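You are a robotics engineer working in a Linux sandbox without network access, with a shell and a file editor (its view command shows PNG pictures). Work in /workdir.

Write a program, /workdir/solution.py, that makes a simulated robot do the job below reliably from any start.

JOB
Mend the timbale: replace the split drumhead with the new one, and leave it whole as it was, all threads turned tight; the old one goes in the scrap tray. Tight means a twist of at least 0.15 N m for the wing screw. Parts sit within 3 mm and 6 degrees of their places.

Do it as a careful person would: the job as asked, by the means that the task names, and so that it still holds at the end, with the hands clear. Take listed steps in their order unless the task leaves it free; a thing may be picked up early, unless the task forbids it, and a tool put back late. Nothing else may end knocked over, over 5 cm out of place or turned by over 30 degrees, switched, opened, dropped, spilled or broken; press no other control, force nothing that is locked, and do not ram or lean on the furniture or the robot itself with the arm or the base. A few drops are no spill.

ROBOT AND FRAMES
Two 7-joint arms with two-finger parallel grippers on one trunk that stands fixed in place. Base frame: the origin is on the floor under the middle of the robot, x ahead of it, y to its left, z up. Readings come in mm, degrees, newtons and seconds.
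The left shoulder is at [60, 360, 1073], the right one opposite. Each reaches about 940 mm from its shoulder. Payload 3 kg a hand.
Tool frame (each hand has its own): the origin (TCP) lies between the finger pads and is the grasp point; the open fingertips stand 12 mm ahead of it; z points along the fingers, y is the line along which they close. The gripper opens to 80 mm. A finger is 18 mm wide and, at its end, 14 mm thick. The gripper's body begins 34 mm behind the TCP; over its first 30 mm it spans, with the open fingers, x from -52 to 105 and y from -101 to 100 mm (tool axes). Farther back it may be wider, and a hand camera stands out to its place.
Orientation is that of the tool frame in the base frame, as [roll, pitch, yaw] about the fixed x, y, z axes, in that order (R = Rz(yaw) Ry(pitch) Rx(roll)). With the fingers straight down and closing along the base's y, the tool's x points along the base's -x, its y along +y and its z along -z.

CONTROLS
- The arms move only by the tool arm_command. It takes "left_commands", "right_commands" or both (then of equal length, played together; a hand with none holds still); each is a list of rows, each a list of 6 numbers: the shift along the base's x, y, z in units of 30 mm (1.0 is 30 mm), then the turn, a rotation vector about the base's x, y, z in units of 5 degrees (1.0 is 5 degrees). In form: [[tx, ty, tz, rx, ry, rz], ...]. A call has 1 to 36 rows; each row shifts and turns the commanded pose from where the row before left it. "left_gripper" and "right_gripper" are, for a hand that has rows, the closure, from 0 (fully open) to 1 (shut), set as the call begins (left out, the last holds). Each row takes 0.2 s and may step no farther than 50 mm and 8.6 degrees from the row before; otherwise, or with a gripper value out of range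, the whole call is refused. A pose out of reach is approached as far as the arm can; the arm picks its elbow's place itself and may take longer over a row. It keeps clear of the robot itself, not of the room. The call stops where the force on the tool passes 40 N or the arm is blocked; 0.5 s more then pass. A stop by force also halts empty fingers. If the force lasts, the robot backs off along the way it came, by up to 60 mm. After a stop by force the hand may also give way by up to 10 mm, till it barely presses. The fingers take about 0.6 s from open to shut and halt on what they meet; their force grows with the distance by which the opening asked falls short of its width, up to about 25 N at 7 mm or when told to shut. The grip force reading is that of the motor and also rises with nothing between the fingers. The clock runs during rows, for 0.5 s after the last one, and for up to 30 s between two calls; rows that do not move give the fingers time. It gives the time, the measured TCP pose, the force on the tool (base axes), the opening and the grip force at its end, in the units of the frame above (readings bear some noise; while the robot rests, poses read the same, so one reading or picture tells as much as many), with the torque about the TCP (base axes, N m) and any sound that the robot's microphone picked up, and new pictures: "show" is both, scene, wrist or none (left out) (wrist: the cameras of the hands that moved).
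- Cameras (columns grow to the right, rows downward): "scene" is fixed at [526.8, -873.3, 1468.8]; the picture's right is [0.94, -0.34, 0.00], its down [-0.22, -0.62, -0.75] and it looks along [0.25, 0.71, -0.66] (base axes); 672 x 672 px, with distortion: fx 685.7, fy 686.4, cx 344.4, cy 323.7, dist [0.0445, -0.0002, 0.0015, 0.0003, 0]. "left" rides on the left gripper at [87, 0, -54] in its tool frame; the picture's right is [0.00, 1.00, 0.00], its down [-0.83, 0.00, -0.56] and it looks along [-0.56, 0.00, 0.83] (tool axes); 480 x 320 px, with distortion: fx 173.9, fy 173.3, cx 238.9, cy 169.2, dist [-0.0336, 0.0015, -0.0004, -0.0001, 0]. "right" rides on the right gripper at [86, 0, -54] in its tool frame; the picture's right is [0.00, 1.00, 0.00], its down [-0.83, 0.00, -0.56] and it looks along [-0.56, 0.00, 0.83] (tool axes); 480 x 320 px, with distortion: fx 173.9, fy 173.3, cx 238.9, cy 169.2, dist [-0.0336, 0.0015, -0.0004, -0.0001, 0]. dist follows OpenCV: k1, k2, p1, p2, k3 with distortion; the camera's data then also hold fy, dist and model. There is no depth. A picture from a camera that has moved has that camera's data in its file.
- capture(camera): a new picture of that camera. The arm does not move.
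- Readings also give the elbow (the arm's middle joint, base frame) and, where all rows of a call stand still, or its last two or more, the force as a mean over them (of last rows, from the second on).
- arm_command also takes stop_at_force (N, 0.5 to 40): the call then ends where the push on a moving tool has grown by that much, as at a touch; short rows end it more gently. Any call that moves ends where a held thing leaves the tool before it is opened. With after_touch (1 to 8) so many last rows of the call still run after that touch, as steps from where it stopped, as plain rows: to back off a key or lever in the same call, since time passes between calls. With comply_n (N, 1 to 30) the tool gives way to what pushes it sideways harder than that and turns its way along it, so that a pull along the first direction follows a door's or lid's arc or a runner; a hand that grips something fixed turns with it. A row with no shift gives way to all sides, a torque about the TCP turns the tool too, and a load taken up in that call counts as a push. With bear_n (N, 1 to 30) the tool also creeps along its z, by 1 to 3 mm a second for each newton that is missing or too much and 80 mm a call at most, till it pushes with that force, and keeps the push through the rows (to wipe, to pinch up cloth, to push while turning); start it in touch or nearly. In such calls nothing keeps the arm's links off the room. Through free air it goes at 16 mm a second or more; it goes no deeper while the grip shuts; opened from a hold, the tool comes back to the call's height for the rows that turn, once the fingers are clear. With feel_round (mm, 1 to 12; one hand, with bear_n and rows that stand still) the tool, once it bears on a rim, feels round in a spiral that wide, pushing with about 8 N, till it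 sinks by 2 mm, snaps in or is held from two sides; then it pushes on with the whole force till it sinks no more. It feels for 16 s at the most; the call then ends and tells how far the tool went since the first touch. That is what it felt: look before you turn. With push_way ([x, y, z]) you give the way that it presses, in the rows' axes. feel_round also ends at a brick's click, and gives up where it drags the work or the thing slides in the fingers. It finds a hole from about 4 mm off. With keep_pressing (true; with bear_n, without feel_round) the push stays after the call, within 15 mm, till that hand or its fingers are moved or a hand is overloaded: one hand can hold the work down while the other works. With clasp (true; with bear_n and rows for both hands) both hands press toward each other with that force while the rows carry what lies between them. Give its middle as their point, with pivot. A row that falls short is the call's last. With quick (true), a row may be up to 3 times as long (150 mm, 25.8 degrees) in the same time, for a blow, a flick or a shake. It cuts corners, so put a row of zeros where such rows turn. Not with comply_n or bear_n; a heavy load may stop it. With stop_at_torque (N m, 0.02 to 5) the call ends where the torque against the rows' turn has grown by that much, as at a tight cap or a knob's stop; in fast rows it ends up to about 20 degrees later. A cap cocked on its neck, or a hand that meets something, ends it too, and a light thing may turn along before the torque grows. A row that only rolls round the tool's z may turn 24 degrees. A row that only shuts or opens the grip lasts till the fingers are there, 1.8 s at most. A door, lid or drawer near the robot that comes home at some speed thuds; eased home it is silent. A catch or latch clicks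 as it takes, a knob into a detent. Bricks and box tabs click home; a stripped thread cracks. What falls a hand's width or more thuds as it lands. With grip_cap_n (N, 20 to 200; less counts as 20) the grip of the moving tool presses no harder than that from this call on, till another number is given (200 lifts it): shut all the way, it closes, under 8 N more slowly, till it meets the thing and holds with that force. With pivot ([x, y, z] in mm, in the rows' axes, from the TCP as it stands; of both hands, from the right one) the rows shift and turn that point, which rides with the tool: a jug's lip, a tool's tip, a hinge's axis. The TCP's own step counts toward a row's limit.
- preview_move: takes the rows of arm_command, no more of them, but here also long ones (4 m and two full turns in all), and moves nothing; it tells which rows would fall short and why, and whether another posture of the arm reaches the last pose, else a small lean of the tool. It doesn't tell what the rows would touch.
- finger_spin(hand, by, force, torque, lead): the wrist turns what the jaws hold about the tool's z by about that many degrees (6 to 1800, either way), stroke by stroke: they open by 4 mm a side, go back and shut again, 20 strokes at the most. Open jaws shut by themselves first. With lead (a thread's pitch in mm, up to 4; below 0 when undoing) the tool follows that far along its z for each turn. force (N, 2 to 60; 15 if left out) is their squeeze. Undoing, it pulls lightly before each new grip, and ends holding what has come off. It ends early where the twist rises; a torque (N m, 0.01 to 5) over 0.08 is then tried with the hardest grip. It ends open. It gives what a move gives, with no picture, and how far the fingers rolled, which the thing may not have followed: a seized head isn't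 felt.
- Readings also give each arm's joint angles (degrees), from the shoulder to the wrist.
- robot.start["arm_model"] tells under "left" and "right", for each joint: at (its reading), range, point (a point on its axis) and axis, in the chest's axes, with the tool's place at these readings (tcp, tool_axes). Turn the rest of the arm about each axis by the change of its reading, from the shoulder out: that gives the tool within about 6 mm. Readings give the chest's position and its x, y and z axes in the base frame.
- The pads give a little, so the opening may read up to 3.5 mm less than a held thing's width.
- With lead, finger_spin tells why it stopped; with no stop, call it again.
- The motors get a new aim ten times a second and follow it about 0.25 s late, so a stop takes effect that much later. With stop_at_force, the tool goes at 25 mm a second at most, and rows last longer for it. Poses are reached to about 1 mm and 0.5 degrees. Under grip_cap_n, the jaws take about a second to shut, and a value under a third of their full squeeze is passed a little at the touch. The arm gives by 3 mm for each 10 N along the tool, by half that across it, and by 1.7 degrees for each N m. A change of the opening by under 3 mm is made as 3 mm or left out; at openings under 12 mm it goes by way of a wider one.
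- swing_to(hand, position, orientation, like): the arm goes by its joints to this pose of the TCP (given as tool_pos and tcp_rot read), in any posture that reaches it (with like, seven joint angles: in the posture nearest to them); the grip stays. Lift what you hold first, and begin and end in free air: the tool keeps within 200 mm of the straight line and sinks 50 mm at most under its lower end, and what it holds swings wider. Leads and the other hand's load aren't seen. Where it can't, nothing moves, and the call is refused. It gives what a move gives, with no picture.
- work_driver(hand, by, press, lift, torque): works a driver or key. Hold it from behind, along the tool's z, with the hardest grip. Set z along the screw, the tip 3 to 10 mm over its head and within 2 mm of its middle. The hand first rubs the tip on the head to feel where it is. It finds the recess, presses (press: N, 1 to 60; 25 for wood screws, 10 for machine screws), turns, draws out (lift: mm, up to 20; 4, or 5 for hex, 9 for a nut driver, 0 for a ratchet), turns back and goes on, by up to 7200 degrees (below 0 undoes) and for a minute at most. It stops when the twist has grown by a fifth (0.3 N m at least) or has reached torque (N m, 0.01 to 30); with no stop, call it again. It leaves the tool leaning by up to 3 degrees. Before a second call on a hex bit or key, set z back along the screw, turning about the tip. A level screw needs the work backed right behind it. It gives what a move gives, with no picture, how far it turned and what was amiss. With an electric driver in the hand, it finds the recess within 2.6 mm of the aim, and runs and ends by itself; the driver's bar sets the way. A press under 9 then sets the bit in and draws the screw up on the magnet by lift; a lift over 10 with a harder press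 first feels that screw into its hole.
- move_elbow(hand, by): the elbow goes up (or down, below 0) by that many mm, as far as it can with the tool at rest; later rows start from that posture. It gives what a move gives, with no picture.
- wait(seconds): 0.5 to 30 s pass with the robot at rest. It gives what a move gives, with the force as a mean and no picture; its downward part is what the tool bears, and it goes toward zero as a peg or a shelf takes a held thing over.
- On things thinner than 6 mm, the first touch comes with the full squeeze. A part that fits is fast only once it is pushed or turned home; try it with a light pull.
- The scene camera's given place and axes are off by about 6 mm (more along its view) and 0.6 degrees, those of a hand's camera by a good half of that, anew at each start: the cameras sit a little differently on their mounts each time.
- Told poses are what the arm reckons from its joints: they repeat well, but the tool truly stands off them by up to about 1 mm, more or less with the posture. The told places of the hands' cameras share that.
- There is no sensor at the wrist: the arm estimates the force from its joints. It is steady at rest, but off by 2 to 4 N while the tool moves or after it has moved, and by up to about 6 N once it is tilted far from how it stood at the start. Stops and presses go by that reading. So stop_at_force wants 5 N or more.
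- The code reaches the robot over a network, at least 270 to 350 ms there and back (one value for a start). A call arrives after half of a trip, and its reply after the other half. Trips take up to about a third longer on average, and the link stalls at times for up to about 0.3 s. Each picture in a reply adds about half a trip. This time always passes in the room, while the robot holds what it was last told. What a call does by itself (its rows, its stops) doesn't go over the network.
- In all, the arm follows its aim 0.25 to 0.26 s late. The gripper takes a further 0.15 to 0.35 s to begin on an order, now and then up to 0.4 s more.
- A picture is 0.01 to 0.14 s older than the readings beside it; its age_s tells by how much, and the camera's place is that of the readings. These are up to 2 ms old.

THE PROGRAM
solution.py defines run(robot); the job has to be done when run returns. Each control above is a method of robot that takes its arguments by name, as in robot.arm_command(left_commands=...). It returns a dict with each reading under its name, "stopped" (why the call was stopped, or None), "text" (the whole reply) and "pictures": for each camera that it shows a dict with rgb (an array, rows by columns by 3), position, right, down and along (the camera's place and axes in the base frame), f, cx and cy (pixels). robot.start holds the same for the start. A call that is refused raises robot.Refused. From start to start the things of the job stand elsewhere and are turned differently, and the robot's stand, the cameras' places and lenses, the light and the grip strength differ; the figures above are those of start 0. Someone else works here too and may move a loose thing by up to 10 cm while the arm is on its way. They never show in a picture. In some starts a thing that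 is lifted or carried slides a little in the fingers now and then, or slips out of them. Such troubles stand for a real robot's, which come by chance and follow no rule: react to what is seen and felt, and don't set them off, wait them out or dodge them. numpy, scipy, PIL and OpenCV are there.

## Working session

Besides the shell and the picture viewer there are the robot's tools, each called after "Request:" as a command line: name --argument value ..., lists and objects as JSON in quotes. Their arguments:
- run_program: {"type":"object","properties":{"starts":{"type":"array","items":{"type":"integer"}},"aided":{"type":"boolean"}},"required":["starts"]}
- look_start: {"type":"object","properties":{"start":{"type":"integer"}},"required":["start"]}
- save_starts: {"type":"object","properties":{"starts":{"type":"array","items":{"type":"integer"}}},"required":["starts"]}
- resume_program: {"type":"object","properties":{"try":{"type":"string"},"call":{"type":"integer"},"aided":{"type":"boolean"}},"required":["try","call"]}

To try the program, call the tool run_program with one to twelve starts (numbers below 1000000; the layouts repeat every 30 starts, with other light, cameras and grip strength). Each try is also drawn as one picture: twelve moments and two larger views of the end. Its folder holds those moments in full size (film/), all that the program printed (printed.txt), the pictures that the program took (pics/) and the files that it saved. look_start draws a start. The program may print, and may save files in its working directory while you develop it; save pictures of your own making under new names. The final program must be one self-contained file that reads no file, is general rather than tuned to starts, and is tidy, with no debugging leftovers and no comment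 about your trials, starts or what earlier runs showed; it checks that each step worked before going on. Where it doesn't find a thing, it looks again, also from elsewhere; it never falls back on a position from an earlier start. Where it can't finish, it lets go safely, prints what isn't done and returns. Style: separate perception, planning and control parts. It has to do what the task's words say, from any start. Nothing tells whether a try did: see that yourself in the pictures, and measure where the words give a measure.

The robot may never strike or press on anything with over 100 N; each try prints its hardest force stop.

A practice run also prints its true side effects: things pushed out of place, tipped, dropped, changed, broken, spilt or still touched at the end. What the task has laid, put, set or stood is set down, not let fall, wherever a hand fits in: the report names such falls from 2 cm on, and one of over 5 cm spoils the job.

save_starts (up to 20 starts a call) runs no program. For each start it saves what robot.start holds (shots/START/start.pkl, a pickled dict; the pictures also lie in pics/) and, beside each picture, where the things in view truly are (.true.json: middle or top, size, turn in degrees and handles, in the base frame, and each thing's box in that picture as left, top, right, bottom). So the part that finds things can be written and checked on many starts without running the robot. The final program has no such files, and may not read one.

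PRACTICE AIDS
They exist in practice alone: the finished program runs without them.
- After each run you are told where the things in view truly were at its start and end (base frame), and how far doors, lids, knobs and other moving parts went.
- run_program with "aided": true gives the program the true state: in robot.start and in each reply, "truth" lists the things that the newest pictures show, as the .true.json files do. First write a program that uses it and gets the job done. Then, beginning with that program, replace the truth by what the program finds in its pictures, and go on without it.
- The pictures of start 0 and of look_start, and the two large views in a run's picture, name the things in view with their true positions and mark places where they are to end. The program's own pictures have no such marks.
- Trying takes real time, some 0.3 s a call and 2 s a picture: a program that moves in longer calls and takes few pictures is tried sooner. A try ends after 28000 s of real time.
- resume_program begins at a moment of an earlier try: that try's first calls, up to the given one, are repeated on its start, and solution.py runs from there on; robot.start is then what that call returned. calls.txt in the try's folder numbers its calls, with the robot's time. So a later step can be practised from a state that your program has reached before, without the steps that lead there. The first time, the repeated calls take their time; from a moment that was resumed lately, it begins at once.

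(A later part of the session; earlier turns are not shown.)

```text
[back] t=73.7 p=[808.1, 361.4, 903.4] r=[-100.1, 0.0, -168.3] F=[-0.3, -1.2, -0.5] Tz=-0.09 o=0.0 q7=-31.8 q3=38.3 
LOST
    new drumhead [787.0, 221.0, 778.0] yaw -119.0 tilt 8 [758.0, 799.0]

start 9: the program ran to its end; ended at 75 s after 39 calls; force stops 0; side effects: none; picture: runs/009_start9/film.png
truly, at the start (base frame, mm): new drumhead middle [825.0, 390.0, 784.0], turned -90.0 degrees; drum hoop middle [710.0, 70.0, 843.0], turned -90.0 degrees; wing screw middle [780.0, 0.0, 834.0], turned -90.0 degrees; wing screw middle [780.0, 140.0, 834.0], turned -90.0 degrees; wing screw middle [640.0, 140.0, 835.0], turned -90.0 degrees; wing screw middle [640.0, 0.0, 835.0], turned -90.0 degrees; split drumhead middle [710.0, 70.0, 836.0], turned -90.0 degrees; scrap tray top [820.0, -255.0, 753.0], turned -90.0 degrees; scrap tray middle [820.0, -255.0, 760.0], turned -90.0 degrees; timbale shell middle [710.0, 70.0, 794.0], turned -90.0 degrees; drum board middle [760.0, 70.0, 759.0], turned -90.0 degrees; orange synth lead middle [735.0, -515.0, 742.0]
truly, at the end (base frame, mm): new drumhead middle [814.0, 365.0, 784.0], turned -101.0 degrees; drum hoop middle [710.0, 70.0, 843.0], turned -90.0 degrees; wing screw middle [780.0, 0.0, 834.0], turned -90.0 degrees; wing screw middle [780.0, 140.0, 834.0], turned -90.0 degrees; wing screw middle [640.0, 140.0, 835.0], turned -90.0 degrees; wing screw middle [640.0, 0.0, 835.0], turned -90.0 degrees; split drumhead middle [710.0, 70.0, 836.0], turned -90.0 degrees; scrap tray top [820.0, -255.0, 753.0], turned -90.0 degrees; blue synth lead middle [736.0, 655.0, 742.0]; orange synth lead middle [735.0, -515.0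, 742.0]; drum board middle [760.0, 70.0, 759.0], turned -90.0 degrees
swing left [ 10.  -7.   0. 125.  -0.  62.  10.] 0.0 [5.1, -7.2, 4.9, 125.6, 0.7, 61.5, 9.6] 1.2
swing right [ 10.  -7.   0. 125.   0.  62.  10.] 0.0 [8.0, -7.1, 2.2, 125.5, 0.3, 61.7, 9.9] 2.8
swing left [-35.  55.  25.  66.  26.  70. -17.] 0.0 [-34.7, 54.6, 24.7, 66.0, 26.3, 70.1, -17.7] 51.5
    new drumhead [825.0, 390.0, 784.0] yaw -90.0 tilt 0 [779.0, 790.0]
[in] t=57.0 p=[809.7, 463.1, 790.1] r=[-135.1, 0.1, -168.1] F=[-0.7, -0.4, 0.0] Tz=-0.01 o=32.7 q7=-22.7 q3=23.5 
[scoop] t=61.8 p=[809.3, 464.6, 832.3] r=[-111.1, 0.2, -168.2] F=[-1.8, 0.5, -0.2] Tz=0.08 o=0.0 q7=-27.7 q3=33.3 
[up] t=64.3 p=[809.1, 463.4, 902.6] r=[-100.1, -0.2, -167.8] F=[0.1, -0.5, -1.0] Tz=-0.24 o=0.0 q7=-26.3 q3=38.3 
[far] t=68.4 p=[645.1, 227.4, 950.3] r=[-99.9, -0.1, -112.4] F=[-1.9, 0.5, -0.5] Tz=0.07 o=0.0 q7=-99.6 q3=54.9 
    new drumhead [814.0, 365.0, 784.0] yaw -101.0 tilt 7 [763.0, 805.0]
[back] t=72.7 p=[808.6, 465.6, 901.7] r=[-100.1, -0.3, -168.0] F=[-1.4, -0.4, 0.4] Tz=0.14 o=0.0 q7=-28.3 q3=29.2 
LOST
    new drumhead [814.0, 365.0, 784.0] yaw -101.0 tilt 7 [763.0, 805.0]

start 10: the program ran to its end; ended at 147 s after 67 calls; force stops 0; side effects: none; picture: runs/009_start10/film.png
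truly, at the start (base frame, mm): new drumhead middle [825.0, 290.0, 784.0], turned -90.0 degrees; drum hoop middle [710.0, -30.0, 843.0], turned -90.0 degrees; wing screw middle [780.0, -100.0, 834.0], turned -90.0 degrees; wing screw middle [780.0, 40.0, 834.0], turned -90.0 degrees; wing screw middle [640.0, 40.0, 835.0], turned -90.0 degrees; wing screw middle [640.0, -100.0, 835.0], turned -90.0 degrees; split drumhead middle [710.0, -30.0, 836.0], turned -90.0 degrees; scrap tray top [820.0, -355.0, 753.0], turned -90.0 degrees; timbale shell middle [710.0, -30.0, 794.0], turned -90.0 degrees; scrap tray middle [820.0, -355.0, 760.0], turned -90.0 degrees; drum board middle [760.0, -30.0, 759.0], turned -90.0 degrees
truly, at the end (base frame, mm): new drumhead middle [832.0, 249.0, 780.0], turned -95.0 degrees; drum hoop middle [710.0, -30.0, 843.0], turned -90.0 degrees; wing screw middle [780.0, -100.0, 834.0], turned -90.0 degrees; wing screw middle [780.0, 40.0, 834.0], turned -90.0 degrees; wing screw middle [640.0, 40.0, 835.0], turned -90.0 degrees; wing screw middle [640.0, -100.0, 835.0], turned -90.0 degrees; split drumhead middle [710.0, -30.0, 836.0], turned -90.0 degrees; scrap tray top [820.0, -355.0, 753.0], turned -90.0 degrees; blue synth plug middle [839.0, 534.0, 745.0], turned -1.0 degrees; blue synth lead middle [736.0, 555.0, 742.0]; blue synth plug middle [839.0, 576.0, 745.0], turned 49.0 degrees; drum board middle [760.0, -30.0, 759.0], turned -90.0 degrees; timbale shell middle [710.0, -30.0, 794.0], turned -90.0 degrees
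779.0, 790.0]
[in] t=59.3 p=[809.4, 362.4, 789.6] r=[-134.9, -0.1, -168.0] F=[-1.7, -1.0, 0.9] Tz=0.19 o=32.8 q7=-20.6 q3=26.1 
[scoop] t=63.7 p=[808.6, 364.9, 829.9] r=[-112.2, 0.1, -168.2] F=[-2.1, -1.1, 2.4] Tz=0.27 o=11.0 q7=-29.9 q3=36.5 
[up] t=66.2 p=[809.0, 364.2, 901.1] r=[-100.3, -0.3, -167.9] F=[-2.0, -2.6, -1.0] Tz=0.28 o=10.0 q7=-30.1 q3=42.3 
[far] t=69.9 p=[664.8, 156.1, 943.0] r=[-100.3, 0.0, -118.7] F=[-2.0, -0.6, -1.3] Tz=0.24 o=10.0 q7=-104.4 q3=52.7 
    new drumhead [737.0, 115.0, 927.0] yaw -41.0 tilt 11 [903.0, 952.0]
[back] t=73.9 p=[808.4, 361.4, 903.2] r=[-99.8, 0.3, -167.5] F=[-3.3, -1.9, 0.4] Tz=0.41 o=10.0 q7=-34.3 q3=32.5 
[set] t=80.2 p=[811.0, 364.5, 792.7] r=[-134.7, -0.4, -168.0] F=[-1.4, -0.8, 4.4] Tz=0.26 o=14.6 q7=-24.2 q3=16.9 
    new drumhead [828.0, 279.0, 784.0] yaw -91.0 tilt 0 [779.0, 790.0]
[in] t=89.8 p=[812.1, 350.9, 790.9] r=[-134.9, -0.1, -168.1] F=[-2.0, -1.4, 1.3] Tz=0.21 o=33.2 q7=-23.9 q3=17.3 
[scoop] t=94.4 p=[811.5, 353.3, 829.3] r=[-111.9, 0.0, -168.2] F=[-3.1, -2.8, 1.7] Tz=0.2 o=11.0 q7=-33.0 q3=27.5 
[up] t=96.9 p=[811.7, 353.1, 901.9] r=[-100.4, -0.1, -168.0] F=[-2.7, -0.9, 0.3] Tz=0.26 o=10.0 q7=-33.2 q3=32.8 
[far] t=100.8 p=[665.0, 153.3, 943.1] r=[-100.2, -0.1, -118.5] F=[-1.7, -2.0, -0.7] Tz=0.21 o=9.9 q7=-98.5 q3=44.2 
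    new drumhead [739.0, 114.0, 925.0] yaw -42.0 tilt 12 [899.0, 951.0]
[back] t=104.8 p=[810.7, 353.0, 902.8] r=[-99.5, 0.1, -167.8] F=[-3.0, -2.6, 0.3] Tz=0.38 o=9.9 q7=-35.7 q3=24.6 
[set] t=111.1 p=[813.8, 352.0, 793.0] r=[-134.6, -0.5, -167.8] F=[-2.0, -1.1, 7.9] Tz=0.19 o=14.4 q7=-25.8 q3=10.2 
    new drumhead [831.0, 266.0, 784.0] yaw -92.0 tilt 0 [779.0, 790.0]
[in] t=121.5 p=[815.4, 338.2, 790.3] r=[-135.0, 0.0, -167.9] F=[-2.7, -0.4, 1.1] Tz=0.23 o=33.2 q7=-25.7 q3=10.8 
[scoop] t=126.1 p=[814.9, 340.7, 829.9] r=[-112.1, 0.3, -167.7] F=[-3.7, -2.6, 1.6] Tz=0.43 o=10.4 q7=-35.0 q3=20.8 
[up] t=128.5 p=[814.7, 339.6, 902.7] r=[-99.9, 0.0, -168.1] F=[-2.2, -1.2, -0.9] Tz=0.2 o=6.2 q7=-35.0 q3=26.2 
[far] t=132.2 p=[663.9, 150.9, 943.7] r=[-99.8, -0.2, -118.6] F=[-2.9, -2.2, -0.6] Tz=0.41 o=6.2 q7=-98.4 q3=44.1 
    new drumhead [741.0, 107.0, 925.0] yaw -45.0 tilt 13 [896.0, 954.0]
[back] t=136.3 p=[814.8, 341.3, 902.0] r=[-100.0, 0.2, -167.6] F=[-3.2, -1.5, -0.1] Tz=0.32 o=6.2 q7=-35.6 q3=24.7 
[set] t=141.8 p=[814.9, 341.0, 802.6] r=[-129.1, -0.3, -168.4] F=[-2.2, -0.5, 1.9] Tz=0.22 o=0.0 q7=-28.4 q3=12.6 stopped in row 23 (left hand): the held thing left the tool;

start 11: the program ran to its end; ended at 104 s after 52 calls; force stops 0; side effects: none; picture: runs/009_start11/film.png
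truly, at the start (base frame, mm): new drumhead middle [825.0, 240.0, 784.0], turned -90.0 degrees; drum hoop middle [710.0, -80.0, 843.0], turned -90.0 degrees; wing screw middle [780.0, -150.0, 834.0], turned -90.0 degrees; wing screw middle [780.0, -10.0, 834.0], turned -90.0 degrees; wing screw middle [640.0, -10.0, 835.0], turned -90.0 degrees; wing screw middle [640.0, -150.0, 835.0], turned -90.0 degrees; split drumhead middle [710.0, -80.0, 836.0], turned -90.0 degrees; scrap tray top [820.0, -405.0, 753.0], turned -90.0 degrees; timbale shell middle [710.0, -80.0, 794.0], turned -90.0 degrees
truly, at the end (base frame, mm): new drumhead middle [831.0, 194.0, 779.0], turned -94.0 degrees; drum hoop middle [710.0, -80.0, 843.0], turned -90.0 degrees; wing screw middle [780.0, -150.0, 834.0], turned -90.0 degrees; wing screw middle [780.0, -10.0, 834.0], turned -90.0 degrees; wing screw middle [640.0, -10.0, 835.0], turned -90.0 degrees; wing screw middle [640.0, -150.0, 835.0], turned -90.0 degrees; split drumhead middle [710.0, -80.0, 836.0], turned -90.0 degrees; scrap tray top [820.0, -405.0, 753.0], turned -90.0 degrees; blue synth plug middle [838.0, 484.0, 745.0], turned -1.0 degrees; drum board middle [760.0, -80.0, 759.0], turned -90.0 degrees; timbale shell middle [710.0, -80.0, 794.0], turned -90.0 degrees
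swing left [ 10.  -7.  -0. 125.  -0.  62.  10.] 0.0 [10.2, -7.1, 0.1, 125.5, 0.0, 61.7, 10.2] 2.1
swing right [ 10.  -7.   0. 125.   0.  62.  10.] 0.0 [9.0, -6.9, 1.2, 125.3, 0.1, 61.9, 9.9] 3.5
swing left [-28.  48.  29.  82.  29.  55. -13.] 0.0 [-28.0, 47.5, 28.8, 81.3, 29.7, 55.4, -13.3] 53.0
    new drumhead [825.0, 240.0, 784.0] yaw -90.0 tilt 0 [779.0, 790.0]
[in] t=58.3 p=[810.0, 312.1, 790.6] r=[-134.9, 0.0, -168.2] F=[2.7, -0.6, -0.3] Tz=-0.14 o=33.5 q7=-19.0 q3=27.4 
[scoop] t=62.8 p=[808.3, 313.6, 829.9] r=[-112.0, -0.1, -168.3] F=[5.0, -2.1, -0.3] Tz=-0.36 o=10.8 q7=-30.0 q3=38.7 
[up] t=65.2 p=[809.1, 313.7, 902.6] r=[-100.4, 0.0, -167.7] F=[5.3, -1.6, -1.7] Tz=-0.61 o=9.7 q7=-31.5 q3=45.0 
[far] t=69.1 p=[671.0, 116.8, 941.1] r=[-99.7, 0.1, -121.1] F=[4.3, -1.9, -0.7] Tz=-0.15 o=10.1 q7=-98.9 q3=41.4 
    new drumhead [745.0, 74.0, 922.0] yaw -42.0 tilt 13 [895.0, 949.0]
[back] t=73.0 p=[808.4, 313.6, 902.6] r=[-100.2, -0.1, -167.8] F=[5.0, -1.9, -1.5] Tz=-0.46 o=10.1 q7=-37.1 q3=23.7 
[set] t=79.6 p=[811.3, 312.7, 791.6] r=[-135.1, -0.2, -168.4] F=[3.4, -0.1, 2.8] Tz=-0.39 o=0.0 q7=-26.1 q3=9.2 stopped in row 27 (left hand): the held thing left the tool;
    new drumhead [831.0, 218.0, 784.0] yaw -91.0 tilt 0 [779.0, 790.0]
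[in] t=88.4 p=[816.1, 290.3, 790.9] r=[-135.1, 0.1, -168.0] F=[3.6, -0.9, 0.9] Tz=-0.18 o=32.8 q7=-24.8 q3=10.0 
[scoop] t=91.2 p=[813.9, 292.4, 803.0] r=[-127.5, -0.1, -167.7] F=[2.8, -1.4, -1.4] Tz=-0.18 o=0.0 q7=-29.1 q3=13.9 stopped in row 4 (left hand): the held thing left the tool; 
[up] t=94.1 p=[814.8, 292.4, 901.4] r=[-100.2, 0.1, -167.8] F=[5.5, -2.3, -2.0] Tz=-0.51 o=0.0 q7=-36.8 q3=25.6 
[far] t=97.5 p=[672.7, 112.7, 941.4] r=[-99.8, -0.1, -121.6] F=[4.4, -3.5, -0.7] Tz=0.04 o=0.0 q7=-98.9 q3=41.6 
    new drumhead [831.0, 194.0, 779.0] yaw -94.0 tilt 5 [766.0, 792.0]
[back] t=101.1 p=[815.5, 292.6, 902.5] r=[-99.9, 0.1, -167.9] F=[5.4, -2.4, -1.0] Tz=-0.48 o=0.0 q7=-36.9 q3=24.5 
LOST
    new drumhead [831.0, 194.0, 779.0] yaw -94.0 tilt 5 [766.0, 792.0]

start 12: the program ran to its end; ended at 113 s after 56 calls; force stops 0; side effects: none; picture: runs/009_start12/film.png
truly, at the start (base frame, mm): new drumhead middle [825.0, 290.0, 784.0], turned -90.0 degrees; drum hoop middle [710.0, -30.0, 843.0], turned -90.0 degrees; wing screw middle [780.0, -100.0, 834.0], turned -90.0 degrees; wing screw middle [780.0, 40.0, 834.0], turned -90.0 degrees; wing screw middle [640.0, 40.0, 835.0], turned -90.0 degrees; wing screw middle [640.0, -100.0, 835.0], turned -90.0 degrees; split drumhead middle [710.0, -30.0, 836.0], turned -90.0 degrees; scrap tray top [820.0, -355.0, 753.0], turned -90.0 degrees; scrap tray middle [820.0, -355.0, 760.0], turned -90.0 degrees; timbale shell middle [710.0, -30.0, 794.0], turned -90.0 degrees; blue synth lead middle [736.0, 555.0, 742.0]; drum board middle [760.0, -30.0, 759.0], turned -90.0 degrees
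truly, at the end (base frame, mm): new drumhead middle [832.0, 243.0, 779.0], turned -94.0 degrees; drum hoop middle [710.0, -30.0, 843.0], turned -90.0 degrees; wing screw middle [780.0, -100.0, 834.0], turned -90.0 degrees; wing screw middle [780.0, 40.0, 834.0], turned -90.0 degrees; wing screw middle [640.0, 40.0, 835.0], turned -90.0 degrees; wing screw middle [640.0, -100.0, 835.0], turned -90.0 degrees; split drumhead middle [710.0, -30.0, 836.0], turned -90.0 degrees; scrap tray top [820.0, -355.0, 753.0], turned -90.0 degrees; blue synth plug middle [839.0, 534.0, 745.0], turned -1.0 degrees; blue synth lead middle [736.0, 555.0, 742.0]; blue synth plug middle [839.0, 576.0, 745.0], turned 49.0 degrees; drum board middle [760.0, -30.0, 759.0], turned -90.0 degrees; timbale shell middle [710.0, -30.0, 794.0], turned -90.0 degrees
swing left [ 10.  -7.   0. 125.   0.  62.  10.] 0.0 [7.3, -7.2, 2.8, 125.5, 0.3, 61.6, 9.9] 1.1
swing right [ 10.  -7.  -0. 125.  -0.  62.  10.] 0.0 [6.7, -7.2, 3.3, 125.6, 0.4, 61.5, 9.8] 2.3
swing left [-31.  49.  28.  78.  28.  60. -15.] 0.0 [-31.0, 48.9, 27.9, 78.3, 28.6, 59.3, -15.2] 51.0
    new drumhead [825.0, 290.0, 784.0] yaw -90.0 tilt 0 [779.0, 790.0]
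[in] t=56.2 p=[809.9, 362.2, 790.5] r=[-135.0, -0.2, -167.7] F=[0.4, 0.2, 2.4] Tz=-0.03 o=33.4 q7=-20.1 q3=26.4 
[scoop] t=60.5 p=[808.7, 363.9, 831.3] r=[-111.6, 0.1, -168.0] F=[1.4, -1.6, 4.1] Tz=-0.11 o=11.2 q7=-29.9 q3=37.2 
[up] t=63.0 p=[809.2, 364.6, 901.4] r=[-100.1, 0.1, -167.8] F=[3.5, -2.2, 1.6] Tz=-0.33 o=10.1 q7=-30.4 q3=42.8 
[far] t=66.8 p=[664.6, 154.7, 942.3] r=[-100.3, 0.0, -118.6] F=[2.6, -1.5, 1.6] Tz=0.12 o=10.1 q7=-111.4 q3=59.1 
    new drumhead [735.0, 116.0, 925.0] yaw -41.0 tilt 12 [898.0, 951.0]
[back] t=70.6 p=[809.1, 363.1, 901.7] r=[-100.0, 0.1, -168.1] F=[2.7, -2.1, 2.4] Tz=-0.26 o=10.1 q7=-31.8 q3=38.7 
[set] t=76.8 p=[809.4, 362.6, 791.3] r=[-135.1, -0.1, -167.8] F=[0.5, -0.8, 1.8] Tz=0.1 o=0.0 q7=-22.2 q3=22.5 stopped in row 26 (left hand): the held thing left the tool;
    new drumhead [830.0, 267.0, 784.0] yaw -91.0 tilt 0 [779.0, 790.0]
[in] t=86.0 p=[815.0, 339.4, 790.1] r=[-135.1, -0.4, -168.0] F=[0.6, -0.3, 1.5] Tz=0.09 o=32.6 q7=-20.5 q3=22.7 
[scoop] t=90.5 p=[813.8, 338.9, 829.5] r=[-111.8, 0.8, -168.2] F=[3.6, -4.6, 0.5] Tz=-0.17 o=10.8 q7=-31.8 q3=33.9 
[up] t=92.9 p=[814.0, 343.8, 902.2] r=[-100.1, 0.0, -168.1] F=[2.9, -2.4, 2.0] Tz=-0.31 o=10.3 q7=-31.5 q3=39.3 
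[far] t=96.5 p=[665.2, 152.9, 943.6] r=[-100.2, -0.3, -118.7] F=[3.5, -1.9, 2.6] Tz=-0.15 o=10.1 q7=-108.9 q3=57.5 
    new drumhead [739.0, 113.0, 928.0] yaw -42.0 tilt 11 [903.0, 952.0]
[back] t=100.4 p=[814.4, 341.2, 901.7] r=[-99.8, 0.0, -167.8] F=[1.3, -2.6, 3.2] Tz=0.02 o=10.1 q7=-32.6 q3=36.9 
[set] t=106.4 p=[815.9, 340.9, 791.4] r=[-135.0, -0.2, -168.1] F=[1.8, -0.9, 2.7] Tz=-0.11 o=0.0 q7=-21.7 q3=20.3 stopped in row 26 (left hand): the held thing left the tool;
    new drumhead [832.0, 243.0, 779.0] yaw -94.0 tilt 5 [766.0, 793.0]
DROPPED

start 13: the program ran to its end; ended at 74 s after 39 calls; force stops 0; side effects: none; picture: runs/009_start13/film.png
truly, at the start (base frame, mm): new drumhead middle [825.0, 290.0, 784.0], turned -90.0 degrees; drum hoop middle [710.0, -30.0, 843.0], turned -90.0 degrees; wing screw middle [780.0, -100.0, 834.0], turned -90.0 degrees; wing screw middle [780.0, 40.0, 834.0], turned -90.0 degrees; wing screw middle [640.0, 40.0, 835.0], turned -90.0 degrees; wing screw middle [640.0, -100.0, 835.0], turned -90.0 degrees; split drumhead middle [710.0, -30.0, 836.0], turned -90.0 degrees; scrap tray top [820.0, -355.0, 753.0], turned -90.0 degrees; timbale shell middle [710.0, -30.0, 794.0], turned -90.0 degrees; drum board middle [760.0, -30.0, 759.0], turned -90.0 degrees
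truly, at the end (base frame, mm): new drumhead middle [767.0, 249.0, 776.0], turned -125.0 degrees; drum hoop middle [710.0, -30.0, 843.0], turned -90.0 degrees; wing screw middle [780.0, -100.0, 834.0], turned -90.0 degrees; wing screw middle [780.0, 40.0, 834.0], turned -90.0 degrees; wing screw middle [640.0, 40.0, 835.0], turned -90.0 degrees; wing screw middle [640.0, -100.0, 835.0], turned -90.0 degrees; split drumhead middle [710.0, -30.0, 836.0], turned -90.0 degrees; scrap tray top [820.0, -355.0, 753.0], turned -90.0 degrees; blue synth plug middle [839.0, 534.0, 745.0], turned -1.0 degrees; blue synth lead middle [736.0, 555.0, 742.0]; blue synth plug middle [839.0, 576.0, 745.0], turned 49.0 degrees; drum board middle [760.0, -30.0, 759.0], turned -90.0 degrees
swing left [ 10.  -7.  -0. 125.   0.  62.  10.] 0.0 [7.6, -7.1, 2.5, 125.4, 0.4, 61.6, 9.9] 1.7
swing right [ 10.  -7.  -0. 125.   0.  62.  10.] 0.0 [5.3, -7.0, 4.8, 125.3, 0.6, 61.8, 9.8] 3.1
swing left [-31.  49.  28.  78.  28.  60. -15.] 0.0 [-30.8, 48.9, 27.6, 78.0, 28.7, 59.8, -15.4] 52.1
    new drumhead [825.0, 290.0, 784.0] yaw -90.0 tilt 0 [779.0, 790.0]
[in] t=57.4 p=[808.9, 362.1, 791.1] r=[-135.0, -0.2, -168.0] F=[0.9, -2.6, 2.2] Tz=0.15 o=33.0 q7=-20.3 q3=26.1 
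[scoop] t=60.1 p=[809.3, 365.5, 799.9] r=[-130.5, 0.0, -168.2] F=[-0.2, -1.8, 3.9] Tz=0.02 o=0.0 q7=-22.8 q3=28.4 stopped in row 3 (left hand): the held thing left the tool; 
[up] t=63.2 p=[809.0, 364.3, 902.2] r=[-100.3, 0.0, -168.0] F=[1.4, -0.4, 2.1] Tz=-0.14 o=0.0 q7=-30.4 q3=42.2 
[far] t=66.8 p=[664.7, 158.1, 942.3] r=[-99.9, -0.1, -118.3] F=[0.5, 2.1, 2.1] Tz=-0.09 o=0.0 q7=-110.1 q3=58.1 
    new drumhead [767.0, 249.0, 776.0] yaw -125.0 tilt 15 [741.0, 811.0]
[back] t=70.9 p=[808.4, 361.7, 902.8] r=[-100.1, 0.4, -168.1] F=[-0.3, -1.8, 3.1] Tz=0.29 o=0.0 q7=-32.6 q3=37.5 
LOST
    new drumhead [767.0, 249.0, 776.0] yaw -125.0 tilt 15 [741.0, 811.0]
```

```bash
cd /workdir; ls; ls dev runs; cat dev/lib.py
```

```text
dev
pics
runs
shots
solution.py
start0
dev:
cam.py
e1.py
e2.py
e3.py
e4.py
e5.py
e6.py
kin.py
lib.py
mk.sh
pr.sh
view.py

runs:
003_start0
004_start0
005_start0
006_start0
006_start3
006_start9
007_start0
007_start3
007_start9
008_start0
008_start3
009_start1
009_start10
009_start11
009_start12
009_start13
009_start2
009_start4
009_start5
009_start6
009_start7
009_start8
009_start9
import numpy as np, pickle, math, time
from scipy.spatial.transform import Rotation as Rot

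def rpy2R(rpy): return Rot.from_euler('xyz', rpy, degrees=True).as_matrix()
def R2rpy(R): return Rot.from_matrix(R).as_euler('xyz', degrees=True)
def Rz(a): return Rot.from_euler('z', a, degrees=True).as_matrix()
def Ry(a): return Rot.from_euler('y', a, degrees=True).as_matrix()
def Rx(a): return Rot.from_euler('x', a, degrees=True).as_matrix()
DOWN = np.diag([-1.0, 1.0, -1.0])
def down(yaw=0): return Rz(yaw) @ DOWN

class Dev:
    def __init__(s, robot):
        s.r = robot; s.st = dict(robot.start); s.n = 0; s.log = []
    def upd(s, rep):
        for k, v in rep.items():
            if k != 'pictures': s.st[k] = v
        return rep
    def pos(s, h): return np.array(s.st[h + '_tool_pos'], float)
    def R(s, h): return rpy2R(s.st[h + '_tcp_rot'])
    def brief(s, h, tag=''):
        st = s.st
        print(f"[{tag}] t={st['time']} {h} p={st[h+'_tool_pos']} rot={st[h+'_tcp_rot']} F={st[h+'_wrist_force']} T={st[h+'_torque']} open={st[h+'_opening']} g={st[h+'_gripper_force']} q={st[h+'_joint angles']} stop={st.get('stopped')}", flush=True)
    def rows(s, p0, R0, p1, R1, step=40.0, astep=7.0):
        dp = np.asarray(p1, float) - p0
        rv = np.degrees(Rot.from_matrix(R1 @ R0.T).as_rotvec())
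        n = max(1, int(math.ceil(max(np.linalg.norm(dp) / step, np.linalg.norm(rv) / astep))))
        return [list(map(float, np.r_[dp / n / 30, rv / n / 5]))] * n
    def cmd(s, h, rows, grip=None, **kw):
        rep = None
        for i in range(0, len(rows), 36):
            a = {h + '_commands': rows[i:i + 36]}
            if grip is not None: a[h + '_gripper'] = float(grip)
            rep = s.upd(s.r.arm_command(**a, **kw))
            if rep['stopped']: break
        return rep
    def move(s, h, p=None, R=None, step=40.0, astep=7.0, grip=None, **kw):
        p = s.pos(h) if p is None else p
        R = s.R(h) if R is None else R
        return s.cmd(h, s.rows(s.pos(h), s.R(h), p, R, step, astep), grip, **kw)
    def path(s, h, wps, step=40.0, astep=7.0, grip=None, **kw):
        p, R = s.pos(h), s.R(h); rows = []
        for q, Q in wps:
            q = np.asarray(q, float); rows += s.rows(p, R, q, Q, step, astep); p, R = q, Q
        return s.cmd(h, rows, grip, **kw)
    def grip(s, h, opening, **kw):
        return s.cmd(h, [[0.0] * 6], 1 - opening / 80.0, **kw)
    def snap(s, cam, name):
        rep = s.upd(s.r.capture(camera=cam))
        d = {k: v for k, v in s.st.items() if k not in ('arm_model',)}
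        d['pictures'] = rep['pictures']
        pickle.dump(d, open(f'{name}.pkl', 'wb'))
        return rep
    def thing(s, name):
        return [t for t in s.st['truth'] if t['name'] == name] if isinstance(s.st['truth'], list) else [t for t in s.st['truth']['things'] if t['name'] == name]

def side(head, tilt, cam=1):
    h, t = np.radians(head), np.radians(tilt)
    z = np.array([np.cos(h) * np.cos(t), np.sin(h) * np.cos(t), -np.sin(t)]); x = cam * np.array([-np.sin(h), np.cos(h), 0])
    return np.c_[x, np.cross(z, x), z]

def rimpose(A, head, tilt, a, g, m, cam):
    """TCP pose with edge A a mm behind the tips and m mm above the lower pad; opening g"""
    R = side(head, tilt, cam); z = R[:, 2]; up = R[:, 1] * np.sign(R[2, 1])
    return np.asarray(A, float) + (a - 12) * z + (g / 2 - m) * up, R

def tr(d, *names):
    for n in names:
        for t in d.thing(n): print('   ', n, t.get('centre'), 'yaw', t.get('yaw'), 'tilt', t.get('tilt'), t.get('foot_top_z'))

HOME = {'left': [450, 420, 1050], 'right': [450, -420, 1050]}
SH = {'left': np.array([60, 360.]), 'right': np.array([60, -360.])}
SG = {'left': 1, 'right': -1}
Z6 = [0.0] * 6
def q7(d, h): return d.st[h + '_joint angles'][6]
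def yaw_of(d, h):
    x = d.R(h)[:, 0]; y = math.degrees(math.atan2(-x[1], -x[0])); guess = SG[h] * (q7(d, h) - 20)
    return y + 360 * round((guess - y) / 360)
def roll_rows(a, dz=0.0, step=23.0):
    n = max(1, int(math.ceil(abs(a) / step)))
    return [[0, 0, dz / n / 30, 0, 0, a / n / 5]] * n
def goyaw(d, h, pts, yaw, step=40, **kw):
    y0 = yaw_of(d, h); n = max(1, int(abs(yaw - y0) // 80) + 1); p0 = d.pos(h); p = np.array(pts[0], float)
    wps = [(p0 + (p - p0) * (i + 1) / n, down(y0 + (yaw - y0) * (i + 1) / n)) for i in range(n)] + [(q, down(yaw)) for q in pts[1:]]
    return d.path(h, wps, step=step, **kw)
def short(d, h, tag):
    s = d.st
    print(f"[{tag}] t={s['time']} p={s[h+'_tool_pos']} r={s[h+'_tcp_rot']} F={s[h+'_wrist_force']} Tz={s[h+'_torque'][2]} o={s[h+'_opening']} q7={q7(d,h)} q3={s[h+'_joint angles'][2]} {str(s.get('stopped'))[:60] if s.get('stopped') else ''}", flush=True)
def rot(ax, a):
    x,y,z=ax; c,s=np.cos(a),np.sin(a); K=np.array([[0,-z,y],[z,0,-x],[-y,x,0]])
    return np.eye(3)+s*K+(1-c)*K@K
class Arm:
    def __init__(s, st, h):
        m=st['arm_model'][h]; ch=np.array(st['chest position'])
        s.at=np.array(m['at']); s.rng=np.array(m['range']); s.pt=np.array(m['point'])+ch
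        s.ax=np.array(m['axis']); s.ax/=np.linalg.norm(s.ax,axis=1)[:,None]
        s.tcp=np.array(m['tcp'])+ch; u,_,v=np.linalg.svd(np.array(m['tool_axes']).T); s.R0=u@v
    def fk(s,q):
        R=np.eye(3); t=np.zeros(3); P=[];A=[]
        for i in range(7):
            P.append(R@s.pt[i]+t); A.append(R@s.ax[i])
            Q=rot(s.ax[i],np.radians(q[i]-s.at[i])); t=R@(s.pt[i]-Q@s.pt[i])+t; R=R@Q
        return R@s.tcp+t,R@s.R0,np.array(P),np.array(A)
    def ik(s,p,R,q0,it=150,center=0.0):
        q=np.array(q0,float); mid=s.rng.mean(1); half=(s.rng[:,1]-s.rng[:,0])/2
        for k in range(it):
            x,X,P,A=s.fk(q)
            e=np.r_[(p-x)/300,Rot.from_matrix(R@X.T).as_rotvec()]
            J=np.vstack([np.cross(A,x-P).T/300,A.T])
            Ji=J.T@np.linalg.inv(J@J.T+1e-3*np.eye(6))
            dq=Ji@e
            if center and k<it-20: dq+=(np.eye(7)-np.linalg.pinv(J)@J)@(-center*((q-mid)/half)**3)
            elif np.linalg.norm(e)<1e-4: break
            dq*=min(1,0.3/max(1e-9,np.abs(dq).max()))
            q=np.clip(q+np.degrees(dq),s.rng[:,0]+3,s.rng[:,1]-3)
        x,X,P,A=s.fk(q)
        return q,np.linalg.norm(p-x),np.degrees(Rot.from_matrix(R@X.T).magnitude()),P

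def natural(d, h, p, yaw):
    az = math.degrees(math.atan2(p[1] - SH[h][1], p[0] - SH[h][0]))
    return [-SG[h] * az, 25, 0, 105, 0, 50, SG[h] * (yaw - az)]
def swing(d, h, p, R, seed):
    if not hasattr(d, 'arm'): d.arm = {k: Arm(d.r.start if 'arm_model' in d.r.start else d.st, k) for k in ('left', 'right')}
    q, e, a, P = d.arm[h].ik(np.array(p, float), R, seed)
    try:
        d.upd(d.r.swing_to(hand=h, position=[float(v) for v in p], orientation=[float(v) for v in R2rpy(R)], like=[float(v) for v in q]))
    except d.r.Refused as ex:
        print('swing refused', ex, q, e); return False
    print('swing', h, np.round(q), round(e, 1), d.st[h + '_joint angles'], d.st['time'])
    return True
def swing_down(d, h, p, yaw=0): return swing(d, h, p, down(yaw), natural(d, h, p, yaw))
```

```bash
cd /workdir; cat dev/e5.py; echo ------; cat dev/e6.py; echo -----; cat dev/cam.py; cat dev/view.py; cat dev/pr.sh dev/mk.sh
```

```text
def run(robot):
    d = Dev(robot)
    d.move('left', HOME['left'], down(0)); d.move('right', HOME['right'], down(0))
    for sx, sy in ((1, -1), (-1, -1), (1, 1), (-1, 1)):
        d.snap('scene', 's')
        S = (d.thing('drum hoop') or d.thing('split drumhead'))[0]; c = np.array(S['centre']); print('shell', c, S['yaw'])
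        p = c + Rz(S['yaw'] + 90) @ np.array([70*sx, 70*sy, 0]); p[2] = 868
        h = min(SH, key=lambda k: np.linalg.norm(SH[k] - p[:2]))
        y = -90
        if h == 'right': y = 90
        goyaw(d, h, [p + [-60, 0, 80], p + [0, 0, 30]], y, grip=0.55)
        d.move(h, p, down(y), step=8); short(d, h, 'at')
        top = 25 if h == 'left' else 155
        total = 0; a = top - y
        while total < 360*6.9:
            d.cmd(h, [Z6]*5 + roll_rows(a, a/360*0.8, 23 if total else 6), 1.0); total += a; short(d, h, f'turn {total}')
            if total > 360*5.6:
                d.cmd(h, [[0, 0, 0.05, 0, 0, 0]]*2 + [Z6]*2); short(d, h, 'pull')
                d.cmd(h, [[0, 0, -0.05, 0, 0, 0]]*2)
            d.cmd(h, [Z6]*4 + roll_rows(-180), 1 - 38/80); a = 180
        d.snap(h, f'off{sx}{sy}'); tr(d, 'wing screw')
        d.move(h, d.pos(h) + [0, 0, 30])
        goyaw(d, h, [p + [-60, 0, 80], HOME[h]], 0)
    d.snap('scene', 's1'); tr(d, 'wing screw', 'timbale shell', 'drum hoop')
    c = np.array(d.thing('drum hoop')[0]['centre'])
    p = np.array([c[0], c[1] + 81, 853])
    d.path('left', [(p + [-50, 0, 80], down(0)), (p + [0, 0, 30], down(0))], grip=0.7)
    d.move('left', p, down(0), step=2, stop_at_force=6); d.upd(robot.wait(seconds=1)); d.brief('left', 'at hoop')
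    d.grip('left', 0); d.brief('left', 'shut')
    d.move('left', p + [0, 0, 25], step=2, stop_at_force=15); d.upd(robot.wait(seconds=1)); d.brief('left', 'up')
    d.snap('left', 'h2'); tr(d, 'drum hoop', 'wing screw')
    d.move('left', p + [0, 0, 70], step=4, stop_at_force=15); d.upd(robot.wait(seconds=1)); d.brief('left', 'up')
    d.snap('left', 'h3'); tr(d, 'drum hoop')
    d.snap('scene', 'h4'); tr(d, 'drum hoop', 'wing screw', 'split drumhead', 'timbale shell')
------
def scoop_wps(A, hd, u, a, th):
    wps = []
    for lift, t in ((0, th), (12, th - 5), (24, th - 11), (36, 28), (48, 21)):
        al = math.asin(lift/165)
        wps.append(rimpose(A + [0, 0, lift] + u*165*(1-math.cos(al)), hd, t, a, max(11, 30-lift*0.45), 0, -1))
    return wps
def run(robot):
    d = Dev(robot)
    y0 = d.thing('drum hoop')[0]['centre'][1]
    swing_down(d, 'left', [560, 270, 1080]); swing_down(d, 'right', [560, -270, 1080])
    d.snap('left', 'look_left'); d.snap('right', 'look_right')
    for h in ('right', 'left'):
        o = 'left' if h == 'right' else 'right'
        d.move(o, HOME[o], down(0))
        s = SG[h]
        for k, (dx, dy, yaw) in enumerate(((-20, 0, 0), (-15, 35*s, -80*s), (-30, -20*s, 60*s))):
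            goyaw(d, h, [[710+dx, y0+dy, 945]], yaw); d.snap(h, f'drum_{h}{k}')
        goyaw(d, h, [[560, 270*s, 1080]], 0)
    d.move('right', [760, y0-325, 950], down(0)); d.snap('right', 'tray'); d.move('right', HOME['right'], down(0))
    d.move('left', [680, y0+290, 900], down(0)); d.snap('left', 'rack')
    hd = -78; u = np.array([math.cos(math.radians(hd)), math.sin(math.radians(hd)), 0]); a = 11; th = 45; g = 33
    N = np.array(d.thing('new drumhead')[0]['centre'])
    A = np.array([N[0], N[1], 779.0]) - 84*u
    p, R = rimpose(A, hd, th, a, g, 1.5, -1)
    d.move('left', [680, y0+290, 980], down(0))
    swing(d, 'left', p - 40*R[:, 2] + [0, 0, 110], R, [-16, 60, 25, 70, 20, 50, -17])
    for cyc in range(3):
        d.move('left', p - 40*R[:, 2] + [0, 0, 10], R, grip=0.0)
        d.snap('left', f'pre{cyc}'); tr(d, 'new drumhead')
        N = np.array(d.thing('new drumhead')[0]['centre'])
        if abs(N[2] - 784) > 2: print('DROPPED'); break
        A = np.array([N[0], N[1], 779.0]) - 84*u
        p, R = rimpose(A, hd, th, a, g, 1.5, -1)
        d.move('left', p - 25*R[:, 2], R, grip=1-g/80)
        d.move('left', p, R, step=5, stop_at_force=8); short(d, 'left', 'in')
        d.grip('left', 0)
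        wps = scoop_wps(A, hd, u, a, th)
        d.path('left', wps[1:], step=5, astep=2.5); short(d, 'left', 'scoop')
        p1, R1 = wps[-1]
        d.move('left', p1 + [0, 0, 70], side(hd, 10, -1), step=10, astep=3); short(d, 'left', 'up')
        d.move('left', [640, y0+150, 950], side(-20, 10, -1), step=20, astep=4); short(d, 'left', 'far')
        d.snap('left', f'held{cyc}'); tr(d, 'new drumhead')
        d.move('left', p1 + [0, 0, 70], side(hd, 10, -1), step=20, astep=4); short(d, 'left', 'back')
        if d.st['left_opening'] < 3:
            print('LOST'); d.snap('scene', 'lost'); tr(d, 'new drumhead'); break
        d.path('left', wps[::-1], step=5, astep=2.5, stop_at_force=15); short(d, 'left', 'set')
        d.grip('left', 36)
        d.move('left', p - 25*R[:, 2], R, step=5)
    d.move('left', p - 40*R[:, 2] + [0, 0, 110], R)
-----
import numpy as np, pickle, cv2
class Cam:
    def __init__(s, p):
        s.p=np.array(p['position'],float); R=np.array([p['right'],p['down'],p['along']],float).T
        u,_,v=np.linalg.svd(R); s.R=u@v
        s.K=np.array([[p['f'],0,p['cx']],[0,p.get('fy',p['f']),p['cy']],[0,0,1.]]); s.d=np.array(p['dist'],float); s.rgb=p.get('rgb')
    def proj(s,X):
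        X=np.atleast_2d(np.array(X,float)); Y=(X-s.p)@s.R
        return cv2.projectPoints(Y,np.zeros(3),np.zeros(3),s.K,s.d)[0].reshape(-1,2)
    def ray(s,uv):
        n=cv2.undistortPointsIter(np.array(uv,float).reshape(-1,1,2),s.K,s.d,None,None,(3,50,1e-9)).reshape(-1,2)
        return np.c_[n,np.ones(len(n))]@s.R.T
    def onz(s,uv,z):
        r=s.ray(uv); return s.p+r*((z-s.p[2])/r[:,2])[:,None]
    def onplane(s,uv,p0,n):
        r=s.ray(uv); return s.p+r*(((np.array(p0)-s.p)@n)/(r@n))[:,None]
    def plane(s,o,ex,ey,w,h,res):
        u,v=np.meshgrid(np.arange(int(w/res))*res,np.arange(int(h/res))*res)
        X=np.array(o,float)+u[...,None]*np.array(ex,float)+v[...,None]*np.array(ey,float)
        m=s.proj(X.reshape(-1,3)).reshape(*u.shape,2).astype(np.float32)
        return cv2.remap(s.rgb,m[...,0],m[...,1],cv2.INTER_CUBIC)
def load(f):
    d=pickle.load(open(f,'rb')); return d,Cam(list(d['pictures'].values())[0])
def grid(im,res,step,o=(0,0),sg=(1,1)):
    im=im.copy()
    for k in range(0,int(im.shape[1]*res)+1,step):
        x=int(k/res); im[:,x:x+1]=(im[:,x:x+1]*.6+np.array([0,255,0])*.4); cv2.putText(im,str(o[0]+sg[0]*k),(x+2,12),0,.4,(255,0,0),1)
    for k in range(0,int(im.shape[0]*res)+1,step):
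        y=int(k/res); im[y:y+1]=(im[y:y+1]*.6+np.array([0,255,0])*.4); cv2.putText(im,str(o[1]+sg[1]*k),(2,y-2),0,.4,(255,0,0),1)
    return im
import sys, pickle, numpy as np
from PIL import Image
# usage: view.py out scale cols file[:x0,y0,x1,y1] ...
out, sc, cols = sys.argv[1], float(sys.argv[2]), int(sys.argv[3])
ims=[]
for a in sys.argv[4:]:
    f,*box=a.split(':')
    if f.endswith('.pkl'):
        im=Image.fromarray(list(pickle.load(open(f,'rb'))['pictures'].values())[0]['rgb'])
    else: im=Image.open(f).convert('RGB')
    if box: im=im.crop(tuple(map(int,box[0].split(','))))
    ims.append(im.resize((int(im.width*sc),int(im.height*sc)),Image.BICUBIC))
w=max(i.width for i in ims); h=max(i.height for i in ims)
rows=(len(ims)+cols-1)//cols
W=Image.new('RGB',(w*cols,h*rows))
for k,i in enumerate(ims): W.paste(i,((k%cols)*w,(k//cols)*h))
W.save(out)
#!/bin/bash
# compact print of a run's log
sed -e 's/the force on the tool changed by as much as was asked.*/FORCE/' -e 's/ T=\[[^]]*\]//' "$1/printed.txt" | cut -c1-${2:-220}
#!/bin/bash
cd /workdir/dev; cat lib.py "$@" > /workdir/solution.py
```

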